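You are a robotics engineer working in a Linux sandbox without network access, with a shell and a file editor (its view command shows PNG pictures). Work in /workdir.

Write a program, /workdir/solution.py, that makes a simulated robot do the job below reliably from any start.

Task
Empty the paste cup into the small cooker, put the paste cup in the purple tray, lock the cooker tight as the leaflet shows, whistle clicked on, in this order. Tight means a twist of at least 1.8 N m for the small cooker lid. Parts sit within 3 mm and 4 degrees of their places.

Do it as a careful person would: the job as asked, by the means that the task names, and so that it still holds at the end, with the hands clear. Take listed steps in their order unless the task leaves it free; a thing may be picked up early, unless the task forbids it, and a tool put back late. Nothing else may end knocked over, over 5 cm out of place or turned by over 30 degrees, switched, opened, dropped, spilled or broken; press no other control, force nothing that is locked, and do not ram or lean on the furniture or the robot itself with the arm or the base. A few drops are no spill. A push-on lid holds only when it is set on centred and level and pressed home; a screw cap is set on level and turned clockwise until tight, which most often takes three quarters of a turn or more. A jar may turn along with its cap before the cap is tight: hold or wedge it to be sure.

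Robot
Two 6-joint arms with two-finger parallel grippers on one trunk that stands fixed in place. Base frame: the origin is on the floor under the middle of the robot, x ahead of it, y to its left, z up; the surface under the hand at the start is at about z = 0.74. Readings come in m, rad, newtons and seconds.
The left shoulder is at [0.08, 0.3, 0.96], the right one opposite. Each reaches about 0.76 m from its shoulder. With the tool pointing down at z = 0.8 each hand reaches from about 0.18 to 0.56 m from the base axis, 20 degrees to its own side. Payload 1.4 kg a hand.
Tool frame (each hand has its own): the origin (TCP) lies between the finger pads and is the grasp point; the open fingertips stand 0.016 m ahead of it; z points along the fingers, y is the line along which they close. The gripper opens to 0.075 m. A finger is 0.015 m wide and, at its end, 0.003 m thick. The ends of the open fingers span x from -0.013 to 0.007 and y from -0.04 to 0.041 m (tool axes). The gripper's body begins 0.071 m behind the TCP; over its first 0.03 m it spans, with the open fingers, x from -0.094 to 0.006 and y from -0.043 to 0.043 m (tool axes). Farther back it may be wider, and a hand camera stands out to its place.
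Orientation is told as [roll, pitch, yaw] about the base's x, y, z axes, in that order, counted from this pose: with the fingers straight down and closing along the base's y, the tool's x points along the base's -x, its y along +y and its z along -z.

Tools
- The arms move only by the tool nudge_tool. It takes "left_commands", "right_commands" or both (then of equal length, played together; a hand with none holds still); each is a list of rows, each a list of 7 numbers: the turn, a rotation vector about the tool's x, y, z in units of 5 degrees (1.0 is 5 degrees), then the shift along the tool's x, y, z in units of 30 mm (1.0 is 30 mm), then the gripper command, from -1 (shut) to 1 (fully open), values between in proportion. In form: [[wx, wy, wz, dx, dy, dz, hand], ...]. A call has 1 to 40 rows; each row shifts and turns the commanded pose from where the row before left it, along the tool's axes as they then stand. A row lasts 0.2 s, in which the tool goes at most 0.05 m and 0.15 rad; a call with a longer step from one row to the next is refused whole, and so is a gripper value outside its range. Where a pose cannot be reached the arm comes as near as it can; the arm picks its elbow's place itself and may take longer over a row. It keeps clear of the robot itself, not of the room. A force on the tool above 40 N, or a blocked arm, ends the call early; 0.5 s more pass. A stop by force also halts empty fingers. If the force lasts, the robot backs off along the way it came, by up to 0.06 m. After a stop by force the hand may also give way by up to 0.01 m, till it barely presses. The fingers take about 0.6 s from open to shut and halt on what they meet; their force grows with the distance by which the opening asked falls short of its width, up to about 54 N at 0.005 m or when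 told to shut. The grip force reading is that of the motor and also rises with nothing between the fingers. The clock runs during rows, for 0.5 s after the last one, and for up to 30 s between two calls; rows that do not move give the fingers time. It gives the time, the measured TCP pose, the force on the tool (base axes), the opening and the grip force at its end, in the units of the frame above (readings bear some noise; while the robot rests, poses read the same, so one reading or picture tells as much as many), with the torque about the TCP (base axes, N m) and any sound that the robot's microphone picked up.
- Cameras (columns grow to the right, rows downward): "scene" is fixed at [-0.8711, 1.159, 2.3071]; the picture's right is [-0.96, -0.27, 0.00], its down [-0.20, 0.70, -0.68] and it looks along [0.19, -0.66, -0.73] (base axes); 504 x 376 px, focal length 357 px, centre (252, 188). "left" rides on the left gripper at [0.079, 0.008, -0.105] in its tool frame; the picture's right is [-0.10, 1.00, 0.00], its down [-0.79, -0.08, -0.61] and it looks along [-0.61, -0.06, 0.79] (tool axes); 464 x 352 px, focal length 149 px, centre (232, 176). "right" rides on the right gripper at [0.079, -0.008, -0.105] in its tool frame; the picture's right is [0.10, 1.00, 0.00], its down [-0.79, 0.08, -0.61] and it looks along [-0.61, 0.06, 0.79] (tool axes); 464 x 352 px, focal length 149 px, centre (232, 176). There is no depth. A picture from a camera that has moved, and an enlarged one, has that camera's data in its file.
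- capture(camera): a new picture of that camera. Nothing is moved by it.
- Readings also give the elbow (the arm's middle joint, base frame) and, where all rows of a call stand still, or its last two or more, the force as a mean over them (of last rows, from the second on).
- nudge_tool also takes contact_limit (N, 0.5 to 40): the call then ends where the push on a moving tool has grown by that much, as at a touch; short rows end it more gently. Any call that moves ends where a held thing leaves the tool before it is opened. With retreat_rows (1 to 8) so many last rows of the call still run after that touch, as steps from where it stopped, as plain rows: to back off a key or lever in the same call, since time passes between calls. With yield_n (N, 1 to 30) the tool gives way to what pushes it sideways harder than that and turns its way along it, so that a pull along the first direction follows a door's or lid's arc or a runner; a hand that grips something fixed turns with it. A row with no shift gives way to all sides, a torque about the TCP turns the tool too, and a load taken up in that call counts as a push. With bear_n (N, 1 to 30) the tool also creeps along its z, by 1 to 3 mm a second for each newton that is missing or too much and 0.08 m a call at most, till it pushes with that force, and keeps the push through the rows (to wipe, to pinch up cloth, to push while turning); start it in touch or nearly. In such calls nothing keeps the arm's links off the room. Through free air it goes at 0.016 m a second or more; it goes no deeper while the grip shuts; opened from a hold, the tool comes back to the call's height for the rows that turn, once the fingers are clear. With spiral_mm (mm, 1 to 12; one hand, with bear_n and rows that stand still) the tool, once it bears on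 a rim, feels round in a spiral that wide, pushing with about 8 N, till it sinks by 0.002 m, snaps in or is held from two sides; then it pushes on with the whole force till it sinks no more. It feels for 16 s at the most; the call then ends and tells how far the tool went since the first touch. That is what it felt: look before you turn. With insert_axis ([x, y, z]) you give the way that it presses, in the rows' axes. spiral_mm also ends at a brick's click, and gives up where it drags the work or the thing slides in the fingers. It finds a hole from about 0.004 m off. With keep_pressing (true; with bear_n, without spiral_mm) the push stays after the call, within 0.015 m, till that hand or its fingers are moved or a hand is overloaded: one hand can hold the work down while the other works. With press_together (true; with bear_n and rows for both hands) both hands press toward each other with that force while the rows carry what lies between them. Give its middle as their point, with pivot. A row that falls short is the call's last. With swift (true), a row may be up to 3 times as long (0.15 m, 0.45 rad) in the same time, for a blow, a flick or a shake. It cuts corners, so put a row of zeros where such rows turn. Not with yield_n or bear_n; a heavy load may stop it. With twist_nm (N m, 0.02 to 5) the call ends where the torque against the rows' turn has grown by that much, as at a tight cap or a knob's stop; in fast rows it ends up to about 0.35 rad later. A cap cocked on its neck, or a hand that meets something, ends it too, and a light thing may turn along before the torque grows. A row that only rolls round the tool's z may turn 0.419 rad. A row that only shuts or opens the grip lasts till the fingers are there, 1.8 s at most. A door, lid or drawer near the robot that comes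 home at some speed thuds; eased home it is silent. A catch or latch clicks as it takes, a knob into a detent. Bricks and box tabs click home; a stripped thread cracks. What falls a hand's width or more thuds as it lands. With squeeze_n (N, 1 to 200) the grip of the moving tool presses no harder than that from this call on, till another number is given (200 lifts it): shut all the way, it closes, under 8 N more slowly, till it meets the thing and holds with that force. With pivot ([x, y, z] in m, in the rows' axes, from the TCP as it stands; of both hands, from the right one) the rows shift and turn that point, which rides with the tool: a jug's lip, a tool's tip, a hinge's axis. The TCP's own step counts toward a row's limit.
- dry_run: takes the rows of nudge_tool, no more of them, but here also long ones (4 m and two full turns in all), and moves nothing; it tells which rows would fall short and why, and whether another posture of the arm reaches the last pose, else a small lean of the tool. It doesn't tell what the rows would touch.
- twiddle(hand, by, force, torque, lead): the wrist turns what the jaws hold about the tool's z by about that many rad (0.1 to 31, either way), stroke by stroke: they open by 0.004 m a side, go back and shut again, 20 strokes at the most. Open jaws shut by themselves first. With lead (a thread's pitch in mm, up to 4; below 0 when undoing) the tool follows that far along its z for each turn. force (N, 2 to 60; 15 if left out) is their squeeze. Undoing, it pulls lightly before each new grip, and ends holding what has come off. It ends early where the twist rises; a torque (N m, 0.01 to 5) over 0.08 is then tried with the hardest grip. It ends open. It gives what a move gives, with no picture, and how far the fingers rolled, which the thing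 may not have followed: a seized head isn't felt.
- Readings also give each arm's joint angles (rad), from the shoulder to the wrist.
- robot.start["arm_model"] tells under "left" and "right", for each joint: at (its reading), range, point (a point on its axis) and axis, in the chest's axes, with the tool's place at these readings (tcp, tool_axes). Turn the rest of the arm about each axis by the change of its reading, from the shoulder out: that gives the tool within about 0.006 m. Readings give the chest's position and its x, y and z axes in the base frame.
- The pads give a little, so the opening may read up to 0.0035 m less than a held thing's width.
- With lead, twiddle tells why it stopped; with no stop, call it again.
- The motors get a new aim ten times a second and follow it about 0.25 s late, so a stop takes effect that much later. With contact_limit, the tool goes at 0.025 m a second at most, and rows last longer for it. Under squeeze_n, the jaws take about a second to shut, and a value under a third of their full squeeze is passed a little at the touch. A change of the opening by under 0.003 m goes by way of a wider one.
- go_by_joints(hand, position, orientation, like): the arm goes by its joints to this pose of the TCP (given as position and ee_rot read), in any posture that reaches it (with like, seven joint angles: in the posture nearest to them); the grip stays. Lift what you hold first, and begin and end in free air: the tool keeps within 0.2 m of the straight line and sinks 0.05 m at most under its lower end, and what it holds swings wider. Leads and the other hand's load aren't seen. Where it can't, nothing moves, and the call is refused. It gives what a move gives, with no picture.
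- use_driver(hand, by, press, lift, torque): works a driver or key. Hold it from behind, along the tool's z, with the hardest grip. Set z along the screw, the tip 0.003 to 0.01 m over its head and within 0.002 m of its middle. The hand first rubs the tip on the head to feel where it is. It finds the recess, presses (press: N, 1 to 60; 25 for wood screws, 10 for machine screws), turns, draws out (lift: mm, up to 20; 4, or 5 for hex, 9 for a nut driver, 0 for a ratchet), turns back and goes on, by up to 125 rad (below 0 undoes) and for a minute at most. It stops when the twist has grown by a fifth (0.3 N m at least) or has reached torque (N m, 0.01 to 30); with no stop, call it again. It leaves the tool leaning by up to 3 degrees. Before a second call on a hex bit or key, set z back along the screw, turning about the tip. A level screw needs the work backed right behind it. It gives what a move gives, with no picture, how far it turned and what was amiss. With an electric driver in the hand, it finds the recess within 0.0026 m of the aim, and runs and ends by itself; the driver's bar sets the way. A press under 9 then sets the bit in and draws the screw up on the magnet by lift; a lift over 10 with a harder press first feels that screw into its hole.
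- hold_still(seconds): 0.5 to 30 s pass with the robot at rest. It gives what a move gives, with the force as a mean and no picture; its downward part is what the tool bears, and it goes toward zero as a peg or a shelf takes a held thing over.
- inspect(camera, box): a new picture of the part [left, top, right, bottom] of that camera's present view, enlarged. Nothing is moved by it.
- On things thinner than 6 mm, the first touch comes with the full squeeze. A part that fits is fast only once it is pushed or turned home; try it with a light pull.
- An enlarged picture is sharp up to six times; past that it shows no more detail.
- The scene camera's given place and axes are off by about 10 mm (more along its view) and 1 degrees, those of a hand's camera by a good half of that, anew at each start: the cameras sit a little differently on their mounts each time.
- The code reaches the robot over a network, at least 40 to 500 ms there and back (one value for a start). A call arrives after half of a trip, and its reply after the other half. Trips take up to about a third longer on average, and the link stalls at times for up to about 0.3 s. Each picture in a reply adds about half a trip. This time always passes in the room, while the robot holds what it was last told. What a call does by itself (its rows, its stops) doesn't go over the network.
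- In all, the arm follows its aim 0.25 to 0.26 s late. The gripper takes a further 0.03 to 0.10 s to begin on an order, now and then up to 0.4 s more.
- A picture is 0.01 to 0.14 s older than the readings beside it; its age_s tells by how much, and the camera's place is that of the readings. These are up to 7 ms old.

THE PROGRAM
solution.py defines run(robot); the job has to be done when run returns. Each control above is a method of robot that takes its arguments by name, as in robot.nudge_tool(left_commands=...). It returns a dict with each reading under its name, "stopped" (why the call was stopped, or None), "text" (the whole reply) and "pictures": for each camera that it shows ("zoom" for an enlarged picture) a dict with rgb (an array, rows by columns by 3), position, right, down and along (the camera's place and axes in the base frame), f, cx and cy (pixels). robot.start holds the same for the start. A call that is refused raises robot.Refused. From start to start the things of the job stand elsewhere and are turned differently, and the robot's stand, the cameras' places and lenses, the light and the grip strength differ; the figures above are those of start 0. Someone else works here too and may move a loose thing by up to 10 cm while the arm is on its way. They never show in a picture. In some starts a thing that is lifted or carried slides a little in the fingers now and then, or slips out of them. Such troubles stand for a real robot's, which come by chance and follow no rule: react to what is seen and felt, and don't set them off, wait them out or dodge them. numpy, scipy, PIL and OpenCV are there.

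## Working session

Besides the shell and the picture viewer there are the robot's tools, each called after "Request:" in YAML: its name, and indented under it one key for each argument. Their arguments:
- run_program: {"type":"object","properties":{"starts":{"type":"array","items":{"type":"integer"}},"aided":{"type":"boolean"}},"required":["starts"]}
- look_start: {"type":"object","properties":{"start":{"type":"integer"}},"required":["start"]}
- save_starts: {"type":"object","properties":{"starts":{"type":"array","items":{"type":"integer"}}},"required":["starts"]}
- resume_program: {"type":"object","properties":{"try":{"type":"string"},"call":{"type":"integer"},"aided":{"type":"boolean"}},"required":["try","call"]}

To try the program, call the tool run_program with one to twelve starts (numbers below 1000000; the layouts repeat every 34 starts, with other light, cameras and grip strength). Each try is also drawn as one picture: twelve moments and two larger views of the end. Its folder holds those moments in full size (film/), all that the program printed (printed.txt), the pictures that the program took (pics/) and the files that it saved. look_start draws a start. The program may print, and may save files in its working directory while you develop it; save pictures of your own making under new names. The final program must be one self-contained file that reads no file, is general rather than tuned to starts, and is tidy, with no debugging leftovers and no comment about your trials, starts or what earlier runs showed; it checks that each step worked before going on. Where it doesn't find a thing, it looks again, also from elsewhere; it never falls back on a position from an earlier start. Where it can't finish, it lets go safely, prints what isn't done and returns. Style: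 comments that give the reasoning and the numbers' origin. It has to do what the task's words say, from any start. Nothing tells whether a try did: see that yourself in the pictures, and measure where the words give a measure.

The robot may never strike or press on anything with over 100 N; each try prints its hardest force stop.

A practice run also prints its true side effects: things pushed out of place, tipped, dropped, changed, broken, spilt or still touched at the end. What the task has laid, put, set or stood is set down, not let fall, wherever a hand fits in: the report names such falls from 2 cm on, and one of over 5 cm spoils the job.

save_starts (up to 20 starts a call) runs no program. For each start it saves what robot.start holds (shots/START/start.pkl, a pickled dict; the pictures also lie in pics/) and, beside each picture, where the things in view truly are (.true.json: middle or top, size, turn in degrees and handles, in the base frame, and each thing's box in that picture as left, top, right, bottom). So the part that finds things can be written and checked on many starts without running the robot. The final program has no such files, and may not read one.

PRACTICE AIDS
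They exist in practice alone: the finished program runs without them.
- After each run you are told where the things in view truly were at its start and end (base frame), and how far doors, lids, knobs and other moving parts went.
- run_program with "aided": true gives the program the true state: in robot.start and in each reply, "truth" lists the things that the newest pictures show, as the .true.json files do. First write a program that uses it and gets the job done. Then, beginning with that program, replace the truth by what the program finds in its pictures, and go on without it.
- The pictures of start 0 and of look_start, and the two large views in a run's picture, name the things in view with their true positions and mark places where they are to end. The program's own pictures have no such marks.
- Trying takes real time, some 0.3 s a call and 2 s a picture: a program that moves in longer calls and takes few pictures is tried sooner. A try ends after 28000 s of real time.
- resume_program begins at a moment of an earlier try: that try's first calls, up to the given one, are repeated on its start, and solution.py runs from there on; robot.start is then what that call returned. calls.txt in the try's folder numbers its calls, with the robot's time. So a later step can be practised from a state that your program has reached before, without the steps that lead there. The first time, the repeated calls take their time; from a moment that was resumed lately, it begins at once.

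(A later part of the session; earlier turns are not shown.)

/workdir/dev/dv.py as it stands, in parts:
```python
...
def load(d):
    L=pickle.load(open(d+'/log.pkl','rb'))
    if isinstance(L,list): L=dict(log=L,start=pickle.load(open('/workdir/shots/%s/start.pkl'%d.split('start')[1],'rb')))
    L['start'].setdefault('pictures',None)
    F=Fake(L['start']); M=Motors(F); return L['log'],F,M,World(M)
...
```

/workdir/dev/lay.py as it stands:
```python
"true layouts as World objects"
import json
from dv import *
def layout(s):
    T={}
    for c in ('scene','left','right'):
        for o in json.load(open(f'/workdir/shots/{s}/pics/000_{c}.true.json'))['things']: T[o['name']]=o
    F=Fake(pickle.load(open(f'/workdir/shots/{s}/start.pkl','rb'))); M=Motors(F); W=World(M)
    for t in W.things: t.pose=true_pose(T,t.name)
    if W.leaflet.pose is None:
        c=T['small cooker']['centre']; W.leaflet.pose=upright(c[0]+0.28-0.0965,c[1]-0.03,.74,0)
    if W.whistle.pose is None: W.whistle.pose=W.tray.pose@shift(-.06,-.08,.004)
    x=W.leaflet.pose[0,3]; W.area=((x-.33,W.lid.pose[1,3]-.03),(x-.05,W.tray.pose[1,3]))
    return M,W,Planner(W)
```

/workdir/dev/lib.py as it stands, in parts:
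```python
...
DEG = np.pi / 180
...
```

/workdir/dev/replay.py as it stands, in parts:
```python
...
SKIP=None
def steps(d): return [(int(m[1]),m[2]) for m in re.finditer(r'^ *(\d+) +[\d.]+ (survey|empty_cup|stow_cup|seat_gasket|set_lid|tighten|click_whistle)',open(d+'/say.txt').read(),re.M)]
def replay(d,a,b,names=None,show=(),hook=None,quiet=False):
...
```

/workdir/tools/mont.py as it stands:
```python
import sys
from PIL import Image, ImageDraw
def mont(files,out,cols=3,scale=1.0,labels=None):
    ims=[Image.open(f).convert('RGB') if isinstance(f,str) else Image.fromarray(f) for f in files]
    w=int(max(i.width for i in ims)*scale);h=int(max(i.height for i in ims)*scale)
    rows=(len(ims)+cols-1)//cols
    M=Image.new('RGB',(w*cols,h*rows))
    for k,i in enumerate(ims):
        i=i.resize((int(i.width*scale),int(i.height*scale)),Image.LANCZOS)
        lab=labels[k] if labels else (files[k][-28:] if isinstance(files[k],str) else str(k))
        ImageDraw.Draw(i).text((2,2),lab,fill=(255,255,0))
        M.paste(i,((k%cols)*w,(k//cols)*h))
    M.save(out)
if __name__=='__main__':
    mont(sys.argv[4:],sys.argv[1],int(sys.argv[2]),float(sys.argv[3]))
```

```bash
cd /workdir; grep -H "TROUBLE" runs/02[6-9]*/say.txt runs/030*/say.txt | sed 's#runs/##; s#/say.txt##' | cut -c1-140; cat tools/ed.py; cat dev/replay.py | head -80; cat dev/mock.py | head -120
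```

```text
026_start0: 91 211.6    TROUBLE the arm fell short
026_start0: 97 227.9  TROUBLE the cooker is not where it was
026_start0:154 338.5  TROUBLE the whistle has not clicked on
026_start0:183 384.8  TROUBLE the whistle has not clicked on
026_start0:205 425.6  TROUBLE the whistle has not clicked on
026_start2:106 265.0  TROUBLE the cooker is not where it was
026_start2:112 284.2  TROUBLE the cooker is not where it was
026_start2:118 304.1  TROUBLE the cooker is not where it was
026_start2:124 324.2  TROUBLE the cooker is not where it was
026_start2:130 344.1  TROUBLE the cooker is not where it was
026_start2:136 364.0  TROUBLE the cooker is not where it was
026_start4: 97 212.6  TROUBLE the cooker is not where it was
026_start4:102 228.4  TROUBLE the cooker is not where it was
026_start4:108 246.4  TROUBLE the cooker is not where it was
026_start4:114 264.0  TROUBLE the cooker is not where it was
026_start4:120 281.6  TROUBLE the cooker is not where it was
026_start4:126 299.3  TROUBLE the cooker is not where it was
026_start5: 91 197.6  TROUBLE the lid has not dropped into its seat
026_start5:130 260.8  TROUBLE the cooker is not where it was
026_start5:158 313.6  TROUBLE the lid is not tight
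026_start5:213 417.1  TROUBLE the whistle has not clicked on
026_start5:216 431.7    TROUBLE the arm was stopped: stopped in row 34 (left hand): the held thing left the tool; the commanded pose is now 
026_start5:250 489.6   TROUBLE the whistle is not where it was
026_start5:283 548.1   TROUBLE the whistle is not where it was
026_start5:315 604.3   TROUBLE the whistle is not where it was
026_start5:347 660.3   TROUBLE the whistle is not where it was
029_start0: 67 167.1  TROUBLE the gasket has strayed on the way down
029_start0:143 304.4  TROUBLE the lid is not tight
029_start0:185 397.9   TROUBLE the whistle could not be lined up
029_start0:249 502.4   TROUBLE the whistle could not be lined up
029_start0:259 528.3   TROUBLE the lid is not where it was
029_start0:312 615.4  TROUBLE the whistle has not clicked on
029_start0:384 717.0  TROUBLE the whistle has not clicked on
029_start0:437 802.2  TROUBLE the whistle has not clicked on
029_start0:438 802.2   TROUBLE the whistle cannot be brought to its place as it is held
029_start0:442 815.2   TROUBLE the whistle cannot be brought to its place as it is held
029_start0:443 815.2   TROUBLE the whistle cannot be brought to its place as it is held
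029_start0:444 815.2   TROUBLE the whistle cannot be brought to its place as it is held
029_start0:445 815.2   TROUBLE the whistle cannot be brought to its place as it is held
029_start0:446 815.2   TROUBLE the whistle cannot be brought to its place as it is held
029_start1: 74 207.7     TROUBLE the arm was stopped: stopped in row 10 (left hand): the held thing left the tool; the commanded pose is now
029_start1:106 270.5  TROUBLE the gasket does not lie in its seat
029_start1:120 306.0   TROUBLE the gasket is not in the hand
029_start1:176 419.8   TROUBLE the lid is not where it was
029_start1:217 522.7   TROUBLE the lid is not where it was
029_start1:221 535.6  TROUBLE the lid is not in its seat
029_start1:261 607.6  TROUBLE the lid is not in its seat
029_start1:289 668.8  TROUBLE the lid is not in its seat
029_start1:322 735.8  TROUBLE the lid is not in its seat
029_start1:340 777.2   TROUBLE the lid could not be lined up
029_start1:355 815.6   TROUBLE the lid could not be lined up
029_start1:461 1017.0  TROUBLE the whistle has not clicked on
029_start14:103 234.2   TROUBLE the lid could not be lined up
029_start14:114 267.6   TROUBLE the lid could not be lined up
029_start14:132 309.7  TROUBLE the lid has not dropped into its seat
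029_start14:147 348.3  TROUBLE the lid has not dropped into its seat
029_start14:158 381.3   TROUBLE the lid could not be lined up
029_start14:169 413.6   TROUBLE the lid could not be lined up
029_start22:  9  17.6   TROUBLE the cup is not where it was
029_start22: 18  38.5   TROUBLE the cup is not where it was
029_start22: 97 267.4  TROUBLE the gasket has strayed on the way down
029_start22:175 424.9  TROUBLE the lid is not tight
029_start22:179 436.3  TROUBLE the lid is not in its seat
029_start22:193 463.3   TROUBLE the pot is not where it was
029_start22:210 500.5    TROUBLE no free way was found
029_start22:210 500.5   TROUBLE not found: pot
029_start22:227 533.0    TROUBLE no free way was found
029_start22:227 533.0   TROUBLE not found: pot
029_start22:242 560.9    TROUBLE no free way was found
029_start22:242 560.9   TROUBLE not found: pot
029_start22:259 593.3    TROUBLE no free way was found
029_start22:259 593.3   TROUBLE not found: pot
029_start22:274 621.5    TROUBLE no free way was found
029_start22:274 621.5   TROUBLE not found: pot
029_start22:280 640.4     TROUBLE the arm was stopped: stopped in row 10 (right hand): the force on the tool passed its limit at 40 N (the r
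029_start22:287 667.9     TROUBLE the arm was stopped: stopped in row 19 (right hand): the arm was blocked; the commanded pose is now the me
029_start22:294 694.6     TROUBLE the arm fell short
029_start22:296 705.2    TROUBLE the arm fell short
029_start22:298 709.2   TROUBLE the lid cannot be brought to its place as it is held
029_start22:299 712.9    TROUBLE the arm was stopped: stopped in row 6 (right hand): the arm was blocked; the commanded pose is now the meas
029_start3: 85 224.9  TROUBLE the gasket does not lie in its seat
029_start3:108 269.3  TROUBLE the gasket has strayed on the way down
029_start3:125 303.1  TROUBLE the gasket has strayed on the way down
029_start3:143 336.9  TROUBLE the gasket has strayed on the way down
029_start3:158 368.4  TROUBLE the gasket has strayed on the way down
029_start3:175 401.9  TROUBLE the gasket has strayed on the way down
029_start3:177 407.6     TROUBLE the arm was stopped: stopped in row 7 (right hand): the held thing left the tool; the commanded pose is now
029_start5:128 269.8   TROUBLE the whistle cannot be brought to its place as it is held
029_start5:226 432.6  TROUBLE the whistle has not clicked on
029_start5:295 534.8  TROUBLE the whistle has not clicked on
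029_start5:357 630.8  TROUBLE the whistle has not clicked on
029_start5:364 649.3     TROUBLE the arm was stopped: stopped in row 13 (right hand): the held thing left the tool; the commanded pose is no
029_start5:374 668.9   TROUBLE the whistle is not where it was
029_start6:143 309.9  TROUBLE the lid is not tight
029_start6:159 345.5   TROUBLE the arm was stopped: stopped in row 4 (right hand): the arm was blocked (hand on something outside); the comm
029_start6:240 484.5     TROUBLE the arm was stopped: stopped in row 2 (left hand): the force on the tool passed its limit at 40 N (the read
029_start6:275 548.8   TROUBLE not found: whistle
029_start6:309 611.0   TROUBLE not found: whistle
029_start6:343 673.8   TROUBLE not found: whistle
029_start6:377 735.7   TROUBLE not found: whistle
029_start6:411 798.2   TROUBLE not found: whistle
029_start9:131 287.5  TROUBLE the lid is not tight
029_start9:260 514.9  TROUBLE the whistle has not clicked on
029_start9:318 600.2  TROUBLE the whistle has not clicked on
030_start1: 69 193.5     TROUBLE the arm was stopped: stopped in row 10 (left hand): the held thing left the tool; the commanded pose is now
030_start1:163 406.9    TROUBLE the arm was stopped: stopped in row 6 (left hand): the arm was blocked (hand on something outside); the comm
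030_start14: 65 147.4  TROUBLE the gasket does not lie in its seat
030_start14:126 279.4   TROUBLE the lid could not be lined up
030_start14:140 314.5   TROUBLE the lid could not be lined up
030_start22: 57 160.0    TROUBLE no free way was found
030_start22: 57 160.0   TROUBLE no free way was found
030_start3: 70 171.6   TROUBLE the gasket is not in the hand
030_start5:128 273.9     TROUBLE the arm was stopped: stopped in row 11 (left hand): the held thing left the tool; the commanded pose is now
030_start5:193 391.3   TROUBLE the whistle could not be lined up
030_start5:196 406.4    TROUBLE the arm was stopped: stopped in row 34 (left hand): the held thing left the tool; the commanded pose is now 
030_start5:225 457.9   TROUBLE the whistle is not where it was
030_start6: 51 130.9     TROUBLE the arm was stopped: stopped in row 11 (left hand): the held thing left the tool; the commanded pose is now
030_start6: 86 193.4   TROUBLE the lid is not where it was
030_start9: 64 165.5   TROUBLE the gasket is not where it was
030_start9: 99 230.2   TROUBLE the lid is not in the hand
030_start9:100 231.1    TROUBLE the arm was stopped: stopped in row 1 (right hand): the held thing left the tool; the commanded pose is now 
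s=path=None
def edit(p):
    global s,path
    import glob
    path=glob.glob('/workdir/src/%s*'%p)[0] if '/' not in p else p; s=open(path).read()
def sub(a,b,n=1):
    global s
    assert s.count(a)==n,(s.count(a),a); s=s.replace(a,b); open(path,'w').write(s)
def between(a,b,new):
    global s
    assert s.count(a)==1,(s.count(a),a)
    i=s.index(a); j=s.index(b,i) if b else len(s); s=s[:i]+new+s[j:]; open(path,'w').write(s)
"replay.py rundir from to [things] [-v n,n]: the vision again on logged pictures; from must be a step start"
import sys,re; sys.path[:0]=['/workdir/dev']
from dv import *
def restore(d,n,M,W):
    S=pickle.load(open(d+'/state%03d.pkl'%n,'rb')); W.cov,W.area=S['cov'],S['area']; by={x.name:x for x in (*W.things,*M.arms)}
    for a,x in zip(M.arms,S['arms']): a.__dict__.update(x)
    for t,(t.pose,p,t.hidden,t.weight,t.spots) in zip(W.things,S['things']): t.parent=by.get(p)
SKIP=None
def steps(d): return [(int(m[1]),m[2]) for m in re.finditer(r'^ *(\d+) +[\d.]+ (survey|empty_cup|stow_cup|seat_gasket|set_lid|tighten|click_whistle)',open(d+'/say.txt').read(),re.M)]
def replay(d,a,b,names=None,show=(),hook=None,quiet=False):
    L=pickle.load(open(d+'/log.pkl','rb')); pics={e['n']:e for e in L['log']}
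    L['start']['pictures']=None; F=Fake(L['start']); M=Motors(F); W=World(M); P=Planner(W); a and restore(d,a,M,W); by={t.name:t for t in W.things}; ims=[]; out=[]
    moves=dict(L.get('moves',[])); text=open(d+'/say.txt').read().splitlines(); picking=None; pushed=False
    if not a:
        for e in L['log'][:2]: at(F,M,e); W.calibrate(M.arms[e['h']=='right'])
        W.leaflet.pose=true_pose(L['log'][-1]['truth'],'leaflet')
    for l in text:
        m=re.match(r' *(\d+) +[\d.]+ +(.*)',l)
        if not m: continue
        n,w=int(m[1]),m[2].split()
        if n<a or n>b or not w: continue
        for k in sorted(moves):
            if k<=n:
                r=moves.pop(k)
                if k>a: M.take({**r,'text':''})
        if w[0]=='pick': picking=by[w[2]]
        if w[0]=='lower' and w[1]=='lid': W.gasket.hidden=True
        if w[0]=='jaws' and w[2]=='0' and picking:
            arm=M.arms[w[1]=='r']; t=picking; picking=None; tools=P.holds[t].tools.reshape(-1,4,4); here=invert(t.world())@arm.tool()
            tool=tools[np.argmin(length(difference(here,tools)*[1,1,1,5,5,5]))]
            if 'moves' in L: grip=invert(here); grip=shift(y=-(grip@tool)[1,3])@grip
            else: grip=invert(invert(t.world())@shift(z=.002*(t is W.gasket))@t.world()@tool)
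            W.put(t,arm.tool()@grip,slip(1.8,1,.6),arm)
        if w[0]=='push': pushed=True
        if w[0]=='look_at' and pushed: pushed=False; W.loosen(W.pot,spread(0,3,3,0)); W.put(W.lid,W.pot.world()@upright(0,0,LID_SEAT,0),spread(.5,3,1,1),W.pot)
        if w[0]=='release':
            t=by[w[1]]; sup=by.get(w[2]) if len(w)>2 else None
            if sup is None: W.put(t,upright(*origin(t.world())[:2],W.floor(t.world()),heading(t.world())),spread(.3,3,4,.5))
            else: W.put(t,t.world(),spread(2,2,2,2),sup)
        if w[0] in('+','MISS') and n>a and n in pics:
            e=pics[n]; t=by[w[2]]; arm=M.arms[e['h']=='right']
            if 'pic' not in e:
                for x in pics.values(): x.pop('pic',None)
                at(F,M,e); e['pic']=W.shoot(arm)
            if SKIP and SKIP(W,e,t): continue
            W.note=None; W.scores=''; t0=time.time(); ok=W.find(e['pic'],t); T=true_pose(e['truth'],t.name) if NAMES[t.name] in e['fresh'] else None
            if hook: hook(W,e,t,ok)
            if n in show: ims=[x for x in ims if x[0]!=n]+[(n,overlay(W,e['pic'],e['cam']['rgb'],[x for x in W.things[1:6] if not x.hidden]))]
            if names and t.name not in names: continue
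            o=''
            if t.pose is not None and T is not None:
                sup=W.lid if t is W.whistle else W.pot; S=true_pose(e['truth'],sup.name); er=(origin(t.world())-origin(T))*1e3
                low=place(t.world(),t.skin)[:,2].min(); er[2]=(low-T[2,3])*1e3
                o='err(%.1f,%.1f,%.1f) l%.1f/%s'%(*er,lean(t.world())/DEG,e['truth'][NAMES[t.name]].get('tilt'))+(' y%.1f'%(wrap(2*(heading(t.world())-heading(T)))/DEG/2) if t.turns else '')
                if t is not sup and length(origin(T-S)[:2])<.03: o+=' REL(%.1f,%.1f)'%tuple(er[:2]-origin(sup.world()-S)[:2]*1e3)
            out.append('%d %s %s %s%s s%.1f %s %s'%(n,'+' if ok else 'MISS',e['h'][0],t.name,'*' if t.holder() else '',0 if t.pose is None else W.visible(e['pic'],t,t.world())[1],o,'' if W.note is None else ' '.join('%.2f/%.2f'%x for x in W.note[0])+' !%d'%W.note[1])+' %s %.1fs'%(W.scores,time.time()-t0))
            if not quiet: print(out[-1],flush=True)
    if ims: mont([x[1] for x in ims],'/workdir/tmp/m.png',2,.8)
    return out
if __name__=='__main__':
    A=sys.argv[1:]; show=()
    if '-v' in A: i=A.index('-v'); show=[int(x) for x in A[i+1].split(',')]; A=A[:i]
    d='/workdir/runs/'+A[0]; a=int(A[1]) if A[1].isdigit() else [n for n,s in steps(d) if s==A[1]][0]
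    replay(d,a,int(A[2]) if A[2][0]!='+' else a+int(A[2]),A[3].split(',') if len(A)>3 else None,show)
"kinematic mock: python3 dev/mock.py [-v] [-d] starts"
import sys; sys.path[:0]=['/workdir/dev']
from lay import *
import traceback, io, contextlib
BLANK=np.zeros((352,464,3),np.uint8)
WHISTLE_SEAT=.039
class Mock:
    class Refused(Exception): pass
    def __init__(s,n,disturb):
        s.M,s.W,s.P=layout(n%34); s.start=s.M.robot.start; s.t=0; s.n=0; s.pics=0; s.rng=np.random.default_rng(n); s.cpu=time.process_time(); s.notes=[]; s.T={t.name:t for t in s.W.things}
        for a in s.M.arms: a.cmd=a.tool(); a.frozen=False
        s.victim=s.T[s.rng.choice(['cup','pot','gasket','lid','whistle'])] if disturb else None; s.snapped=False; s.poured=False; s.worst={}
    def support(s,t):
        W=s.W; p=t.world(); rel=lambda b: length((origin(p)-origin(b.world()))[:2])
        if t is W.gasket and rel(W.pot)<0.02: return W.pot,TABLE+POT_TOP
        if t is W.lid and rel(W.pot)<0.02: return W.pot,TABLE+LID_SEAT+0.009*(rel(W.pot)>0.0045)
        if t is W.whistle and rel(W.lid)<0.01: return W.lid,origin(W.lid.world())[2]+WHISTLE_SEAT+0.0095*(rel(W.lid)>0.004)
        return None,W.floor(p)
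    def disturb(s,a):
        v=s.victim
        if v is None or v.parent is not None or s.t<12 or length(origin(a.tool())-origin(v.world()))>0.2: return
        for _ in range(200):
            d=s.rng.uniform(-.1,.1,2); p=shift(*d)@v.pose@turn(2,s.rng.uniform(-.3,.3))
            if .04<length(d)<.1 and s.P.room_at(v,p[None])[0]>0.01 and s.W.floor(p)==s.W.floor(v.pose) and p[0,3]<s.W.area[1][0]+0.02:
                v.pose=p; s.notes.append('moved %s t%.0f'%(v.name,s.t)); break
        s.victim=None
    def nudge_tool(s,**kw):
        if s.n>260: raise TimeoutError
        W=s.W; text=''; rows={a:kw[a.name+'_commands'] for a in s.M.arms if a.name+'_commands' in kw}; n=len(next(iter(rows.values()))); assert 1<=n<=40
        for i in range(n):
            for a,r in rows.items():
                r=np.array(r[i]); assert length(r[:3])*5*DEG<=.15 and length(r[3:6])*.03<=.05 and abs(r[6])<=1
                a.cmd=a.cmd@small_move(np.r_[r[:3]*5*DEG,r[3:6]*.03]); c=a.solve(a.cmd); held=W.held(a)
                if a.slack(c)<-.01*DEG: s.notes.append('limit %s call %d'%(a.name,s.n+1))
                a.force,a.point=(held.weight*UP,place(held.pose,held.centre)[0]) if held else (np.zeros(3),np.zeros(3))
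                lead=c-a.sag(a.q)-a.q; q=np.where(abs(lead)>LAG*1.2,c-a.sag(a.q)-np.sign(lead)*LAG*s.rng.uniform(.8,1.2,6),a.q); old=a.q; a.q=q; a.frozen=False
                if held:
                    down=getattr(a,'down',None)
                    if down and origin(held.world())[2]<down[0]+.001:
                        ang=heading(a.cmd@invert(down[2])); b=shift(*origin(a.tool(down[1])@held.pose))
                        a.q=a.solve(b@turn(2,ang*(abs(ang)>3*DEG))@invert(b)@a.tool(down[1]))
                    else:
                        sup,z=s.support(held); a.down=None
                        if z>origin(held.world())[2] and origin(a.tool()-a.tool(old))[2]<0:
                            a.q=a.q+SHOULDER*(z-origin(held.world())[2])/a.jacobian(a.q,origin(held.pose))[2,1]; a.down=(z,a.q,a.cmd)
                            pass
                    if held is W.whistle and length(origin(held.world()-W.lid.world())[:2])<.004 and origin(held.world()-W.lid.world())[2]<.041 and not s.snapped: s.snapped=True; text+='heard: snap'
                    if held is W.cup and lean(held.world())>100*DEG: s.poured=True
                a.lastc=c
                if a.width<.001 and W.lid.parent is W.pot:
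                    tip=place(invert(W.pot.world())@a.tool(),PUSH_POINT[None])[0]
                    was=place(invert(W.pot.world())@a.tool(old),PUSH_POINT[None])[0]
                    if was[0]>.1 and (was[2]<.095 and tip[1]>-.014 and was[1]<0 or .1<was[2]<.13 and tip[1]<.014 and was[1]>0): a.q=old; a.frozen=True; tip=was
                    if .1<tip[2]<.13 and tip[1]>0 and tip[0]>.1: W.lid.pose=upright(0,0,LID_SEAT,min(heading(W.lid.pose),max(0,np.arctan2(tip[1]-.014,tip[0])-.1*a.frozen)))
                o=(r[6]+1)/2*OPEN
                if held and o>s.P.holds[held].width+.003:
                    sup,z=s.support(held); p=held.world(); off=origin(p)[2]-z
                    if off>.003: s.notes.append('%s fell %.0f'%(held.name,off*1e3))
                    p=upright(*origin(p)[:2],z-.003*(held is W.gasket and sup is W.pot),heading(p)); held.parent=sup; held.pose=p if sup is None else invert(sup.world())@p
                    if sup: s.notes.append('%s%.1f'%(held.name[0],length(held.pose[:2,3])*1e3)+('/%.1f'%(heading(held.pose)/DEG) if held.turns else ''))
                    else: s.notes.append(held.name[0].upper())
                    held=None; a.down=False
                if not held and o==0 and a.width>.002:
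                    for t,h in s.P.holds.items():
                        if length(origin(t.world()@h.tools)-origin(a.tool())).min()<.011 and not t.holder(): t.pose=invert(a.tool())@t.world(); t.parent=a; held=t
                a.width=s.P.holds[held].width if held else o
                s.disturb(a)
                if i%2==0:
                    oth=s.P.other(a); tch=[t for t in W.things if t.name not in('tray','leaflet')]
                    near=[t for t in tch if length(origin(t.world())-origin(a.tool()))<t.size+.03]
                    room=s.P.clearance(a,a.q,a.width,held,None,touch=near,others=s.P.bulk(oth,oth.q))
                    if room<0 and not (a.width<.001 and oth.width<.001 and room>-.012): s.worst[s.n+1]=min(room,s.worst.get(s.n+1,0))
        s.t+=.2*n+.8; s.n+=1; r={'stopped':None,'text':text,'time_s':s.time()}
        for a in s.M.arms:
            T=a.tool(); k=a.name+'_'
            r.update({k+'position':origin(T),k+'ee_rot':Rotation.from_matrix((T@DOWN)[:3,:3]).as_euler('xyz'),k+'width':a.width,k+'wrist_torque':[0,0,2.5*a.frozen],k+'contact_force':[0,0,0]})
        return r
    def time(s): return s.t+time.process_time()-s.cpu
    def capture(s,camera,box=None):
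        s.n+=1; s.pics+=1; s.t+=.8; L=s.start['pictures'][camera]; k=1 if box is None else 464/(box[2]-box[0]); b=box or [0,0]
        return {'text':'','pictures':{camera:dict(rgb=BLANK,f=L['f']*k,cx=(L['cx']-b[0])*k,cy=(L['cy']-b[1])*k)}}
    inspect=capture
def adopt(W,pic,t):
    T=MOCK.T[t.name]; p=T.world()@shift(*MOCK.rng.normal(size=3)*[.0003,.0003,0])
    if not t.turns and t.pose is not None: p=p@turn(2,heading(invert(p)@t.world()))
    if t.pose is None: t.parent=None
    t.pose=np.eye(4); t.pose=invert(t.world())@p; return True
def track(W,pic,t,slack):
    T=MOCK.T[t.name].world(); rows,share=W.visible(pic,t,t.world())
    return share>.2 and len(rows)>=14 and length(origin(T)-origin(t.world()))<.004+3*max([x[3] for x in slack],default=-1) and adopt(W,pic,t)
def detect(W,pic,t):
    T=MOCK.T[t.name].world(); eye=origin(pic.arm.camera())
    if not t.edges: return adopt(W,pic,t)
    rows,share=W.visible(pic,t,T)
    return length(origin(T)-eye)<1.6*(eye[2]-TABLE) and share>.55 and (not t.turns or (rows[:,0]>.095).sum()>14) and adopt(W,pic,t)
def squeeze(J,roles,poses):
    MOCK.W.lid.pose=upright(0,0,LID_SEAT,0); J.motors.follow({a:J.plan.line(a,t) for a,t in poses(0,0).items()},.15,touch=True); MOCK.t+=25; return np.zeros(2),2.7
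Job.squeeze=squeeze; World.track=track; World.detect=detect; World.calibrate=lambda W,a:True
V='-v' in sys.argv
if V:
    G=dict(vars(lib)); src=open('/workdir/dev/h_trace.py').read().split('#CUT')[0]
    lib.PUSH_FORCE=0
    class RR: truth={}; fresh=[]; n=property(lambda s:MOCK.n); last=property(lambda s:{'time_s':MOCK.time()})
    G.update(say=print); exec(src,G); G['R']=RR(); G['PICS']=False
if __name__=='__main__':
  for n in [int(a) for a in sys.argv[1:] if a[0]!='-'] or range(34):
    MOCK=Mock(n,'-d' in sys.argv); out=io.StringIO()
    try:
        with contextlib.redirect_stdout(sys.stdout if V else out): lib.run(MOCK)
    except Exception: print(traceback.format_exc()[-900:])
    print(n,'t%.0f c%d p%d'%(MOCK.time(),MOCK.n,MOCK.pics),' '.join(dict.fromkeys(MOCK.notes)),dict(list({k:round(v*1e3) for k,v in MOCK.worst.items()}.items())[:5]) or '','|',out.getvalue().replace('\n',' ').replace('Trouble: ','').replace('All steps are done.','OK')[:420],flush=True)
```

```bash
cd /workdir; for r in 030_start1 030_start6 030_start9 030_start5 029_start1 029_start3 029_start5 026_start5; do echo "== $r"; grep -n -B4 "TROUBLE the arm was stopped.*left the tool" runs/$r/say.txt | grep -v TEXT | cut -c1-130; done; cat runs/030_start5/printed.txt | head; cat dev/lay.py dev/dv.py
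```

```text
== 030_start1
115- 67 189.1   settled (-0.4,-0.1,-0.2)
116- 68 190.8   jaws l 0 -> 6.2
119: 69 193.5     TROUBLE the arm was stopped: stopped in row 10 (left hand): the held thing left the tool; the commanded pose is 
== 030_start6
82- 49 126.8   settled (0.2,0.5,-0.8)
83- 50 128.2   jaws l 0 -> 6.4
86: 51 130.9     TROUBLE the arm was stopped: stopped in row 11 (left hand): the held thing left the tool; the commanded pose is n
== 030_start9
173- 99 230.2   TROUBLE the lid is not in the hand
174- 99 230.2 recover 
177:100 231.1    TROUBLE the arm was stopped: stopped in row 1 (right hand): the held thing left the tool; the commanded pose is n
== 030_start5
189-127 269.9   travel r (0.300,-0.483,1.078) t20 miss(-0.7,0.2,0.2,-0.5,0.6,-0.5)
193:128 273.9     TROUBLE the arm was stopped: stopped in row 11 (left hand): the held thing left the tool; the commanded pose is 
--
323-195 399.0  travel r (0.300,-0.483,1.077) t19 miss(-0.2,1.0,-0.5,0.4,-0.3,-0.5)
327:196 406.4    TROUBLE the arm was stopped: stopped in row 34 (left hand): the held thing left the tool; the commanded pose is n
== 029_start1
124- 72 203.0  carry gasket 
125- 73 203.0   + l gasket s0.8 at(0.4798,0.2481,0.8033) l6.5 err(3.8,1.1,10.3) 0.99/1.06 !22
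128: 74 207.7     TROUBLE the arm was stopped: stopped in row 10 (left hand): the held thing left the tool; the commanded pose is 
== 029_start3
315-175 401.9  carry gasket 
316-176 401.9   + r gasket s0.5 at(0.4991,-0.1803,0.8462) l0.2 err(1.1,-0.3,1.2) 1.00/1.01 !1
319:177 407.6     TROUBLE the arm was stopped: stopped in row 7 (right hand): the held thing left the tool; the commanded pose is 
== 029_start5
545-363 644.2   + r whistle s0.6 at(0.4806,-0.5186,0.9815) l0.7 err(17.6,1.4,1.5) 0.74/0.71 !1
549:364 649.3     TROUBLE the arm was stopped: stopped in row 13 (right hand): the held thing left the tool; the commanded pose is
== 026_start5
347-215 424.0  travel r (0.311,-0.485,1.081) t20 miss(0.6,2.0,-2.3,-0.3,-0.4,0.4)
351:216 431.7    TROUBLE the arm was stopped: stopped in row 34 (left hand): the held thing left the tool; the commanded pose is n
Trouble: the arm was stopped: stopped in row 11 (left hand): the held thing left the tool; the commanded pose is now the measured one.
Trouble: the whistle could not be lined up.
Trouble: the arm was stopped: stopped in row 34 (left hand): the held thing left the tool; the commanded pose is now the measured one.
Trouble: the whistle is not where it was.
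"true layouts as World objects"
import json
from dv import *
def layout(s):
    T={}
    for c in ('scene','left','right'):
        for o in json.load(open(f'/workdir/shots/{s}/pics/000_{c}.true.json'))['things']: T[o['name']]=o
    F=Fake(pickle.load(open(f'/workdir/shots/{s}/start.pkl','rb'))); M=Motors(F); W=World(M)
    for t in W.things: t.pose=true_pose(T,t.name)
    if W.leaflet.pose is None:
        c=T['small cooker']['centre']; W.leaflet.pose=upright(c[0]+0.28-0.0965,c[1]-0.03,.74,0)
    if W.whistle.pose is None: W.whistle.pose=W.tray.pose@shift(-.06,-.08,.004)
    x=W.leaflet.pose[0,3]; W.area=((x-.33,W.lid.pose[1,3]-.03),(x-.05,W.tray.pose[1,3]))
    return M,W,Planner(W)
"offline helpers"
import sys,pickle,time; sys.path[:0]=['/workdir/dev','/workdir/tools']
from lib import *
import lib
from mont import mont
np.set_printoptions(precision=4,suppress=True,linewidth=200)
wrap=lambda a:(a+np.pi)%(2*np.pi)-np.pi
NAMES={'tray':'purple tray','lid':'small cooker lid','pot':'small cooker','cup':'paste cup','gasket':'gasket','whistle':'red-topped whistle','leaflet':'leaflet'}
def true_pose(truth,name):
    o=truth.get(NAMES[name])
    if o is None: return None
    a=o['yaw']*DEG; off={'pot':0.054,'lid':0.0625}.get(name,0); x,y=o['centre'][0]-off*np.cos(a),o['centre'][1]-off*np.sin(a)
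    if name=='leaflet': return upright(x-0.0965,y,.74,0)
    return upright(x,y,o['foot_top_z'][0],a if name in('pot','lid','tray') else 0)
class Fake:
    def __init__(s,start): s.start=start; s.e=None
    def capture(s,**k): return {'pictures':{'x':s.e['cam']}}
    inspect=capture
def load(d):
    L=pickle.load(open(d+'/log.pkl','rb'))
    if isinstance(L,list): L=dict(log=L,start=pickle.load(open('/workdir/shots/%s/start.pkl'%d.split('start')[1],'rb')))
    L['start'].setdefault('pictures',None)
    F=Fake(L['start']); M=Motors(F); return L['log'],F,M,World(M)
def at(F,M,e): F.e=e; M.take({**e['r'],'text':''})
def dots(im,px,col,s,r=1.0):
    for u,v in px:
        if abs(u)<3000 and abs(v)<3000: cv2.circle(im,(int(round((u*s-.5)*16)),int(round((v*s-.5)*16))),int(r*16),col,-1,cv2.LINE_AA,4)
def overlay(W,pic,rgb,things,s=2,mask=True):
    im=cv2.resize(rgb,None,fx=s,fy=s,interpolation=cv2.INTER_CUBIC)
    if mask:
        m=cv2.resize(pic.free,None,fx=s,fy=s,interpolation=cv2.INTER_NEAREST); im[cv2.morphologyEx(m,cv2.MORPH_GRADIENT,np.ones((2,2)))>0]=(0,255,255)
    for t in things:
        if t.pose is None or not t.edges: continue
        rows,_=W.visible(pic,t,t.world())
        if len(rows): dots(im,pic.project(invert(pic.arm.camera())@t.world(),rows[:,:3])[0],(0,255,0),s)
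    return im
def err(t,truth):
    T=true_pose(truth,t.name)
    if t.pose is None or T is None: return '-'
    P=t.world(); d=(origin(P)-origin(T))*1e3; a=wrap(heading(P)-heading(T))/DEG
    if t.name=='tray': a=(a+90)%180-90
    return '%s(%.1f,%.1f,%.1f%s)'%(t.name[:3],*d,',%.1f'%a if t.turns else '')
```

```bash
cd /workdir; rm -rf old/src_f; cp -r src old/src_f; sed -n '195,235p' runs/030_start5/say.txt | cut -c1-150; python3 - <<'P'
import sys; sys.path[:0]=['/workdir/dev']
from dv import *
L=pickle.load(open('runs/030_start5/log.pkl','rb'))
for e in L['log']:
    if e['n']>125 and 'red-topped whistle' in e['fresh']:
        o=e['truth']['red-topped whistle']; print(e['n'],e['h'],e['box'],o['centre'],o['yaw'],o.get('tilt'),o['foot_top_z'])
print(o)
from lay import layout
M,W,P=layout(0); print(M.arms[0].limits/DEG)
P
```

```text
129 277.7  travel l (0.295,0.483,1.082) t21 miss(1.6,-1.8,1.6,-1.3,-1.3,1.4)
129 277.7  travel r (0.300,-0.483,1.078) t20 miss(-0.7,0.2,0.2,-0.5,0.4,-0.4)
129 277.7  search 
130 280.0   travel r (0.326,-0.300,1.081) t19 miss(-0.5,0.2,-0.6,1.4,0.9,-0.8)
131 280.0   + r tray s0.9 at(0.5353,0.1942,0.7403)y6.6 l0.3 0.93/1.21 !2
131 280.0   + r lid s0.9 at(0.5173,-0.1343,0.8381)y175.7 l0.1 err(-0.0,2.1,1.1)y-0.3 0.91/0.65 0.62/0.68 !2
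131 280.0   + r cup s0.9 at(0.4533,0.2415,0.7434) l0.6 err(1.3,-2.5,-0.6) 0.88/0.73 !1
131 280.0   + r pot s0.5 at(0.5175,-0.1349,0.7401)y174.9 l0.2 err(0.8,1.9,0.1)y-0.1 0.64/0.14 0.96/0.72 !1
132 283.4   travel l (0.325,0.300,1.082) t20 miss(-0.4,-1.5,1.1,-0.2,0.8,-0.4)
133 283.4   + l tray s1.0 at(0.5349,0.1943,0.7402)y6.5 l0.2 err(1.9,2.3,0.2)y-0.5 0.96/1.24 !0
133 283.4   + l lid s0.8 at(0.5177,-0.1344,0.8380)y175.5 l0.2 err(0.3,2.0,1.0)y-0.5 0.74/0.55 0.92/0.42 !3
133 283.4   + l cup s0.9 at(0.4548,0.2444,0.7426) l0.4 err(2.8,0.4,-1.4) 0.97/0.38 !6
133 283.4   + l pot s0.5 at(0.5178,-0.1345,0.7401)y175.1 l0.2 err(1.0,2.2,0.1)y0.1 0.63/0.19 0.95/1.06 !1
134 286.9   travel r (0.349,-0.092,1.053) t18 miss(0.9,-0.3,-0.3,-0.9,0.6,0.4)
135 286.9   + r tray s1.0 at(0.5345,0.1934,0.7409)y6.6 l0.1 err(1.5,1.4,0.9)y-0.4 0.95/1.19 !3
135 286.9   + r lid s0.7 at(0.5179,-0.1345,0.8381)y175.9 l0.2 err(0.6,1.9,1.1)y-0.1 0.76/0.68 0.70/0.69 !2
135 286.9   + r cup s0.9 at(0.4544,0.2446,0.7425) l0.8 err(2.4,0.6,-1.5) 0.78/0.62 !1
135 286.9   + r pot s0.4 at(0.5182,-0.1345,0.7403)y175.0 l0.2 err(1.4,2.2,0.3)y-0.0 0.50/0.18 0.71/0.96 !1
136 290.6   travel l (0.345,0.099,1.043) t17 miss(-1.1,-0.0,1.7,-0.3,1.2,-0.8)
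137 290.6   + l tray s0.9 at(0.5346,0.1936,0.7408)y6.7 l0.1 err(1.6,1.6,0.8)y-0.3 0.99/1.25 !2
137 290.6   + l lid s0.9 at(0.5177,-0.1344,0.8382)y175.6 l0.2 err(0.4,2.0,1.2)y-0.4 0.92/0.63 0.93/0.62 !1
137 290.6   + l cup s0.9 at(0.4543,0.2455,0.7424) l0.8 err(2.3,1.5,-1.6) 0.83/0.46 !4
137 290.6   + l pot s0.5 at(0.5180,-0.1345,0.7403)y175.1 l0.2 err(1.2,2.2,0.3)y0.1 0.80/0.20 0.97/1.00 !0
138 294.8   travel r (0.443,-0.418,0.996) t12 miss(0.2,0.2,0.5,-0.9,0.6,-0.2)
139 294.8   + r tray s0.3 at(0.5347,0.1933,0.7408)y6.9 l0.1 err(1.7,1.3,0.8)y-0.1 0.88/1.03 !1
139 294.8   MISS r lid s0.7 at(0.5180,-0.1345,0.8382)y175.6 l0.2 err(0.6,1.8,1.2)y-0.4 0.76/0.74 0.21/0.26 !1
139 294.8   + r pot s0.4 at(0.5184,-0.1343,0.7403)y175.3 l0.3 err(1.6,2.4,0.3)y0.3 0.74/0.19 1.00/1.25 !2
140 299.1   travel l (0.448,0.424,1.000) t13 miss(0.3,0.7,-1.1,-1.2,-0.3,-0.2)
141 299.1   + l tray s1.0 at(0.5346,0.1934,0.7409)y6.8 l0.2 err(1.6,1.4,0.9)y-0.2 0.91/1.24 !1
141 299.1   + l lid s0.2 at(0.5181,-0.1344,0.8382)y175.7 l0.3 err(0.7,1.9,1.2)y-0.3 0.94/0.32 !0
141 299.1   + l cup s0.9 at(0.4546,0.2453,0.7426) l0.9 err(2.6,1.3,-1.4) 0.97/0.48 !3
141 299.1   + l pot s0.2 at(0.5184,-0.1343,0.7403)y175.3 l0.2 err(1.6,2.4,0.3)y0.3 0.93/0.24 !0
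142 302.5   travel r (0.416,-0.199,1.018) t10 miss(0.2,0.0,0.3,0.7,0.2,-0.1)
143 302.5   + r tray s0.9 at(0.5349,0.1915,0.7407)y6.5 l0.7 err(1.9,-0.5,0.7)y-0.5 1.00/1.23 !2
143 302.5   + r lid s0.7 at(0.5179,-0.1342,0.8382)y175.5 l0.2 err(0.6,2.2,1.2)y-0.5 0.79/0.68 0.56/0.51 !1
143 302.5   + r cup s0.9 at(0.4544,0.2457,0.7427) l1.0 err(2.4,1.7,-1.3) 0.83/0.85 !2
143 302.5   + r pot s0.3 at(0.5182,-0.1344,0.7403)y175.2 l0.2 err(1.4,2.3,0.3)y0.2 0.76/0.95 !0
144 306.1   travel l (0.419,0.197,1.018) t11 miss(-0.5,0.1,0.5,-0.3,0.2,-0.2)
145 306.1   + l tray s1.0 at(0.5352,0.1889,0.7403)y6.5 l0.8 err(2.2,-3.1,0.3)y-0.5 1.00/1.24 !6
145 306.1   + l lid s0.7 at(0.5180,-0.1409,0.8382)y174.6 l0.9 err(0.6,-4.6,1.2)y-1.4 0.88/0.66 1.00/0.36 !4
145 306.1   + l cup s0.9 at(0.4554,0.2430,0.7426) l0.9 err(3.4,-1.0,-1.4) 0.98/0.79 !1
126 left [177, 123, 293, 211] [0.581, 0.283, 0.814] 7.0 0 [0.799, 0.83]
131 right None [0.571, 0.224, 0.757] 128.0 90 [0.739, 0.775]
133 left None [0.571, 0.224, 0.757] 128.0 90 [0.739, 0.775]
135 right None [0.571, 0.224, 0.757] 128.0 90 [0.739, 0.775]
137 left None [0.571, 0.224, 0.757] 128.0 90 [0.739, 0.775]
139 right None [0.571, 0.224, 0.757] 128.0 90 [0.739, 0.775]
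141 left None [0.571, 0.224, 0.757] 128.0 90 [0.739, 0.775]
143 right None [0.571, 0.224, 0.757] 128.0 90 [0.739, 0.775]
145 left None [0.571, 0.224, 0.757] 128.0 90 [0.739, 0.775]
147 right None [0.571, 0.224, 0.757] 128.0 90 [0.739, 0.775]
149 left None [0.571, 0.224, 0.757] 128.0 90 [0.739, 0.775]
151 left None [0.571, 0.224, 0.757] 128.0 90 [0.739, 0.775]
153 left [180, 71, 296, 159] [0.571, 0.224, 0.757] 128.0 90 [0.739, 0.775]
160 left [176, 124, 292, 212] [0.56, 0.224, 0.809] 140.0 91 [0.791, 0.828]
163 right None [0.599, 0.127, 0.799] 71.0 92 [0.781, 0.818]
164 left [176, 124, 292, 212] [0.599, 0.127, 0.799] 71.0 91 [0.781, 0.818]
172 left None [0.605, 0.128, 0.757] 68.0 90 [0.739, 0.775]
174 left None [0.605, 0.128, 0.757] 68.0 90 [0.739, 0.775]
176 left [173, 71, 289, 159] [0.605, 0.128, 0.757] 68.0 90 [0.739, 0.775]
181 left [176, 121, 292, 209] [0.606, 0.13, 0.815] 70.0 90 [0.797, 0.832]
184 right None [0.513, -0.137, 0.948] 41.0 89 [0.93, 0.966]
185 left [176, 120, 292, 208] [0.513, -0.137, 0.948] 41.0 89 [0.93, 0.966]
188 right [148, 10, 333, 150] [0.52, -0.136, 0.912] 39.0 88 [0.893, 0.931]
189 left [0, 0, 372, 282] [0.52, -0.136, 0.912] 39.0 88 [0.893, 0.93]
192 right [148, 8, 333, 148] [0.519, -0.139, 0.91] 37.0 87 [0.892, 0.929]
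193 left [0, 0, 375, 284] [0.519, -0.139, 0.911] 37.0 87 [0.892, 0.929]
199 right None [0.619, 0.45, 0.753] 45.0 90 [0.735, 0.771]
201 left None [0.619, 0.45, 0.753] 45.0 90 [0.735, 0.771]
203 right None [0.619, 0.45, 0.753] 45.0 90 [0.735, 0.771]
205 left None [0.619, 0.45, 0.753] 45.0 90 [0.735, 0.771]
207 right None [0.619, 0.45, 0.753] 45.0 90 [0.735, 0.771]
209 left None [0.619, 0.45, 0.753] 45.0 90 [0.735, 0.771]
211 right None [0.619, 0.45, 0.753] 45.0 90 [0.735, 0.771]
213 left None [0.619, 0.45, 0.753] 45.0 90 [0.735, 0.771]
215 right None [0.619, 0.45, 0.753] 45.0 90 [0.735, 0.771]
217 left None [0.619, 0.45, 0.753] 45.0 90 [0.735, 0.771]
219 right None [0.619, 0.45, 0.753] 45.0 90 [0.735, 0.771]
221 left None [0.619, 0.45, 0.753] 45.0 90 [0.735, 0.771]
223 left None [0.619, 0.45, 0.753] 45.0 90 [0.735, 0.771]
225 left [175, 74, 291, 162] [0.619, 0.45, 0.753] 45.0 90 [0.735, 0.771]
{'name': 'red-topped whistle', 'centre': [0.619, 0.45, 0.753], 'size': [0.028, 0.028, 0.031], 'yaw': 45.0, 'tilt': 90, 'foot_top_z': [0.735, 0.771]}
[[-173.002  -177.9805   15.     -164.2442  -87.9964 -118.009 ]
 [ 147.9982   28.0196  161.2308   11.7559   88.0037  117.9911]]
```

View /workdir/start0/pics/000_scene.png

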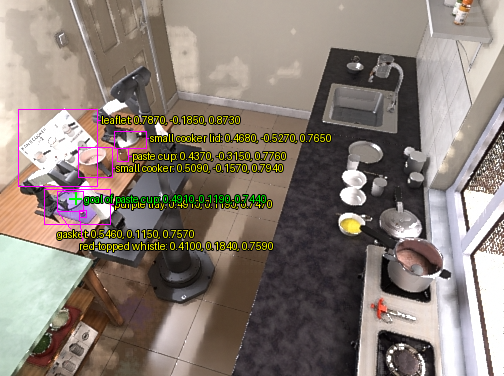

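```bash
cd /workdir; python3 - <<'P'
import sys; sys.path[:0]=['/workdir/dev']
from dv import *
L=pickle.load(open('runs/030_start5/log.pkl','rb'))
p={e['n']:e for e in L['log']}
mont([p[n]['cam']['rgb'] for n in (133,149,151,153,172,176,223,225,160)],'tmp/m.png',3,1.0)
P
```

```text
(no output)
```

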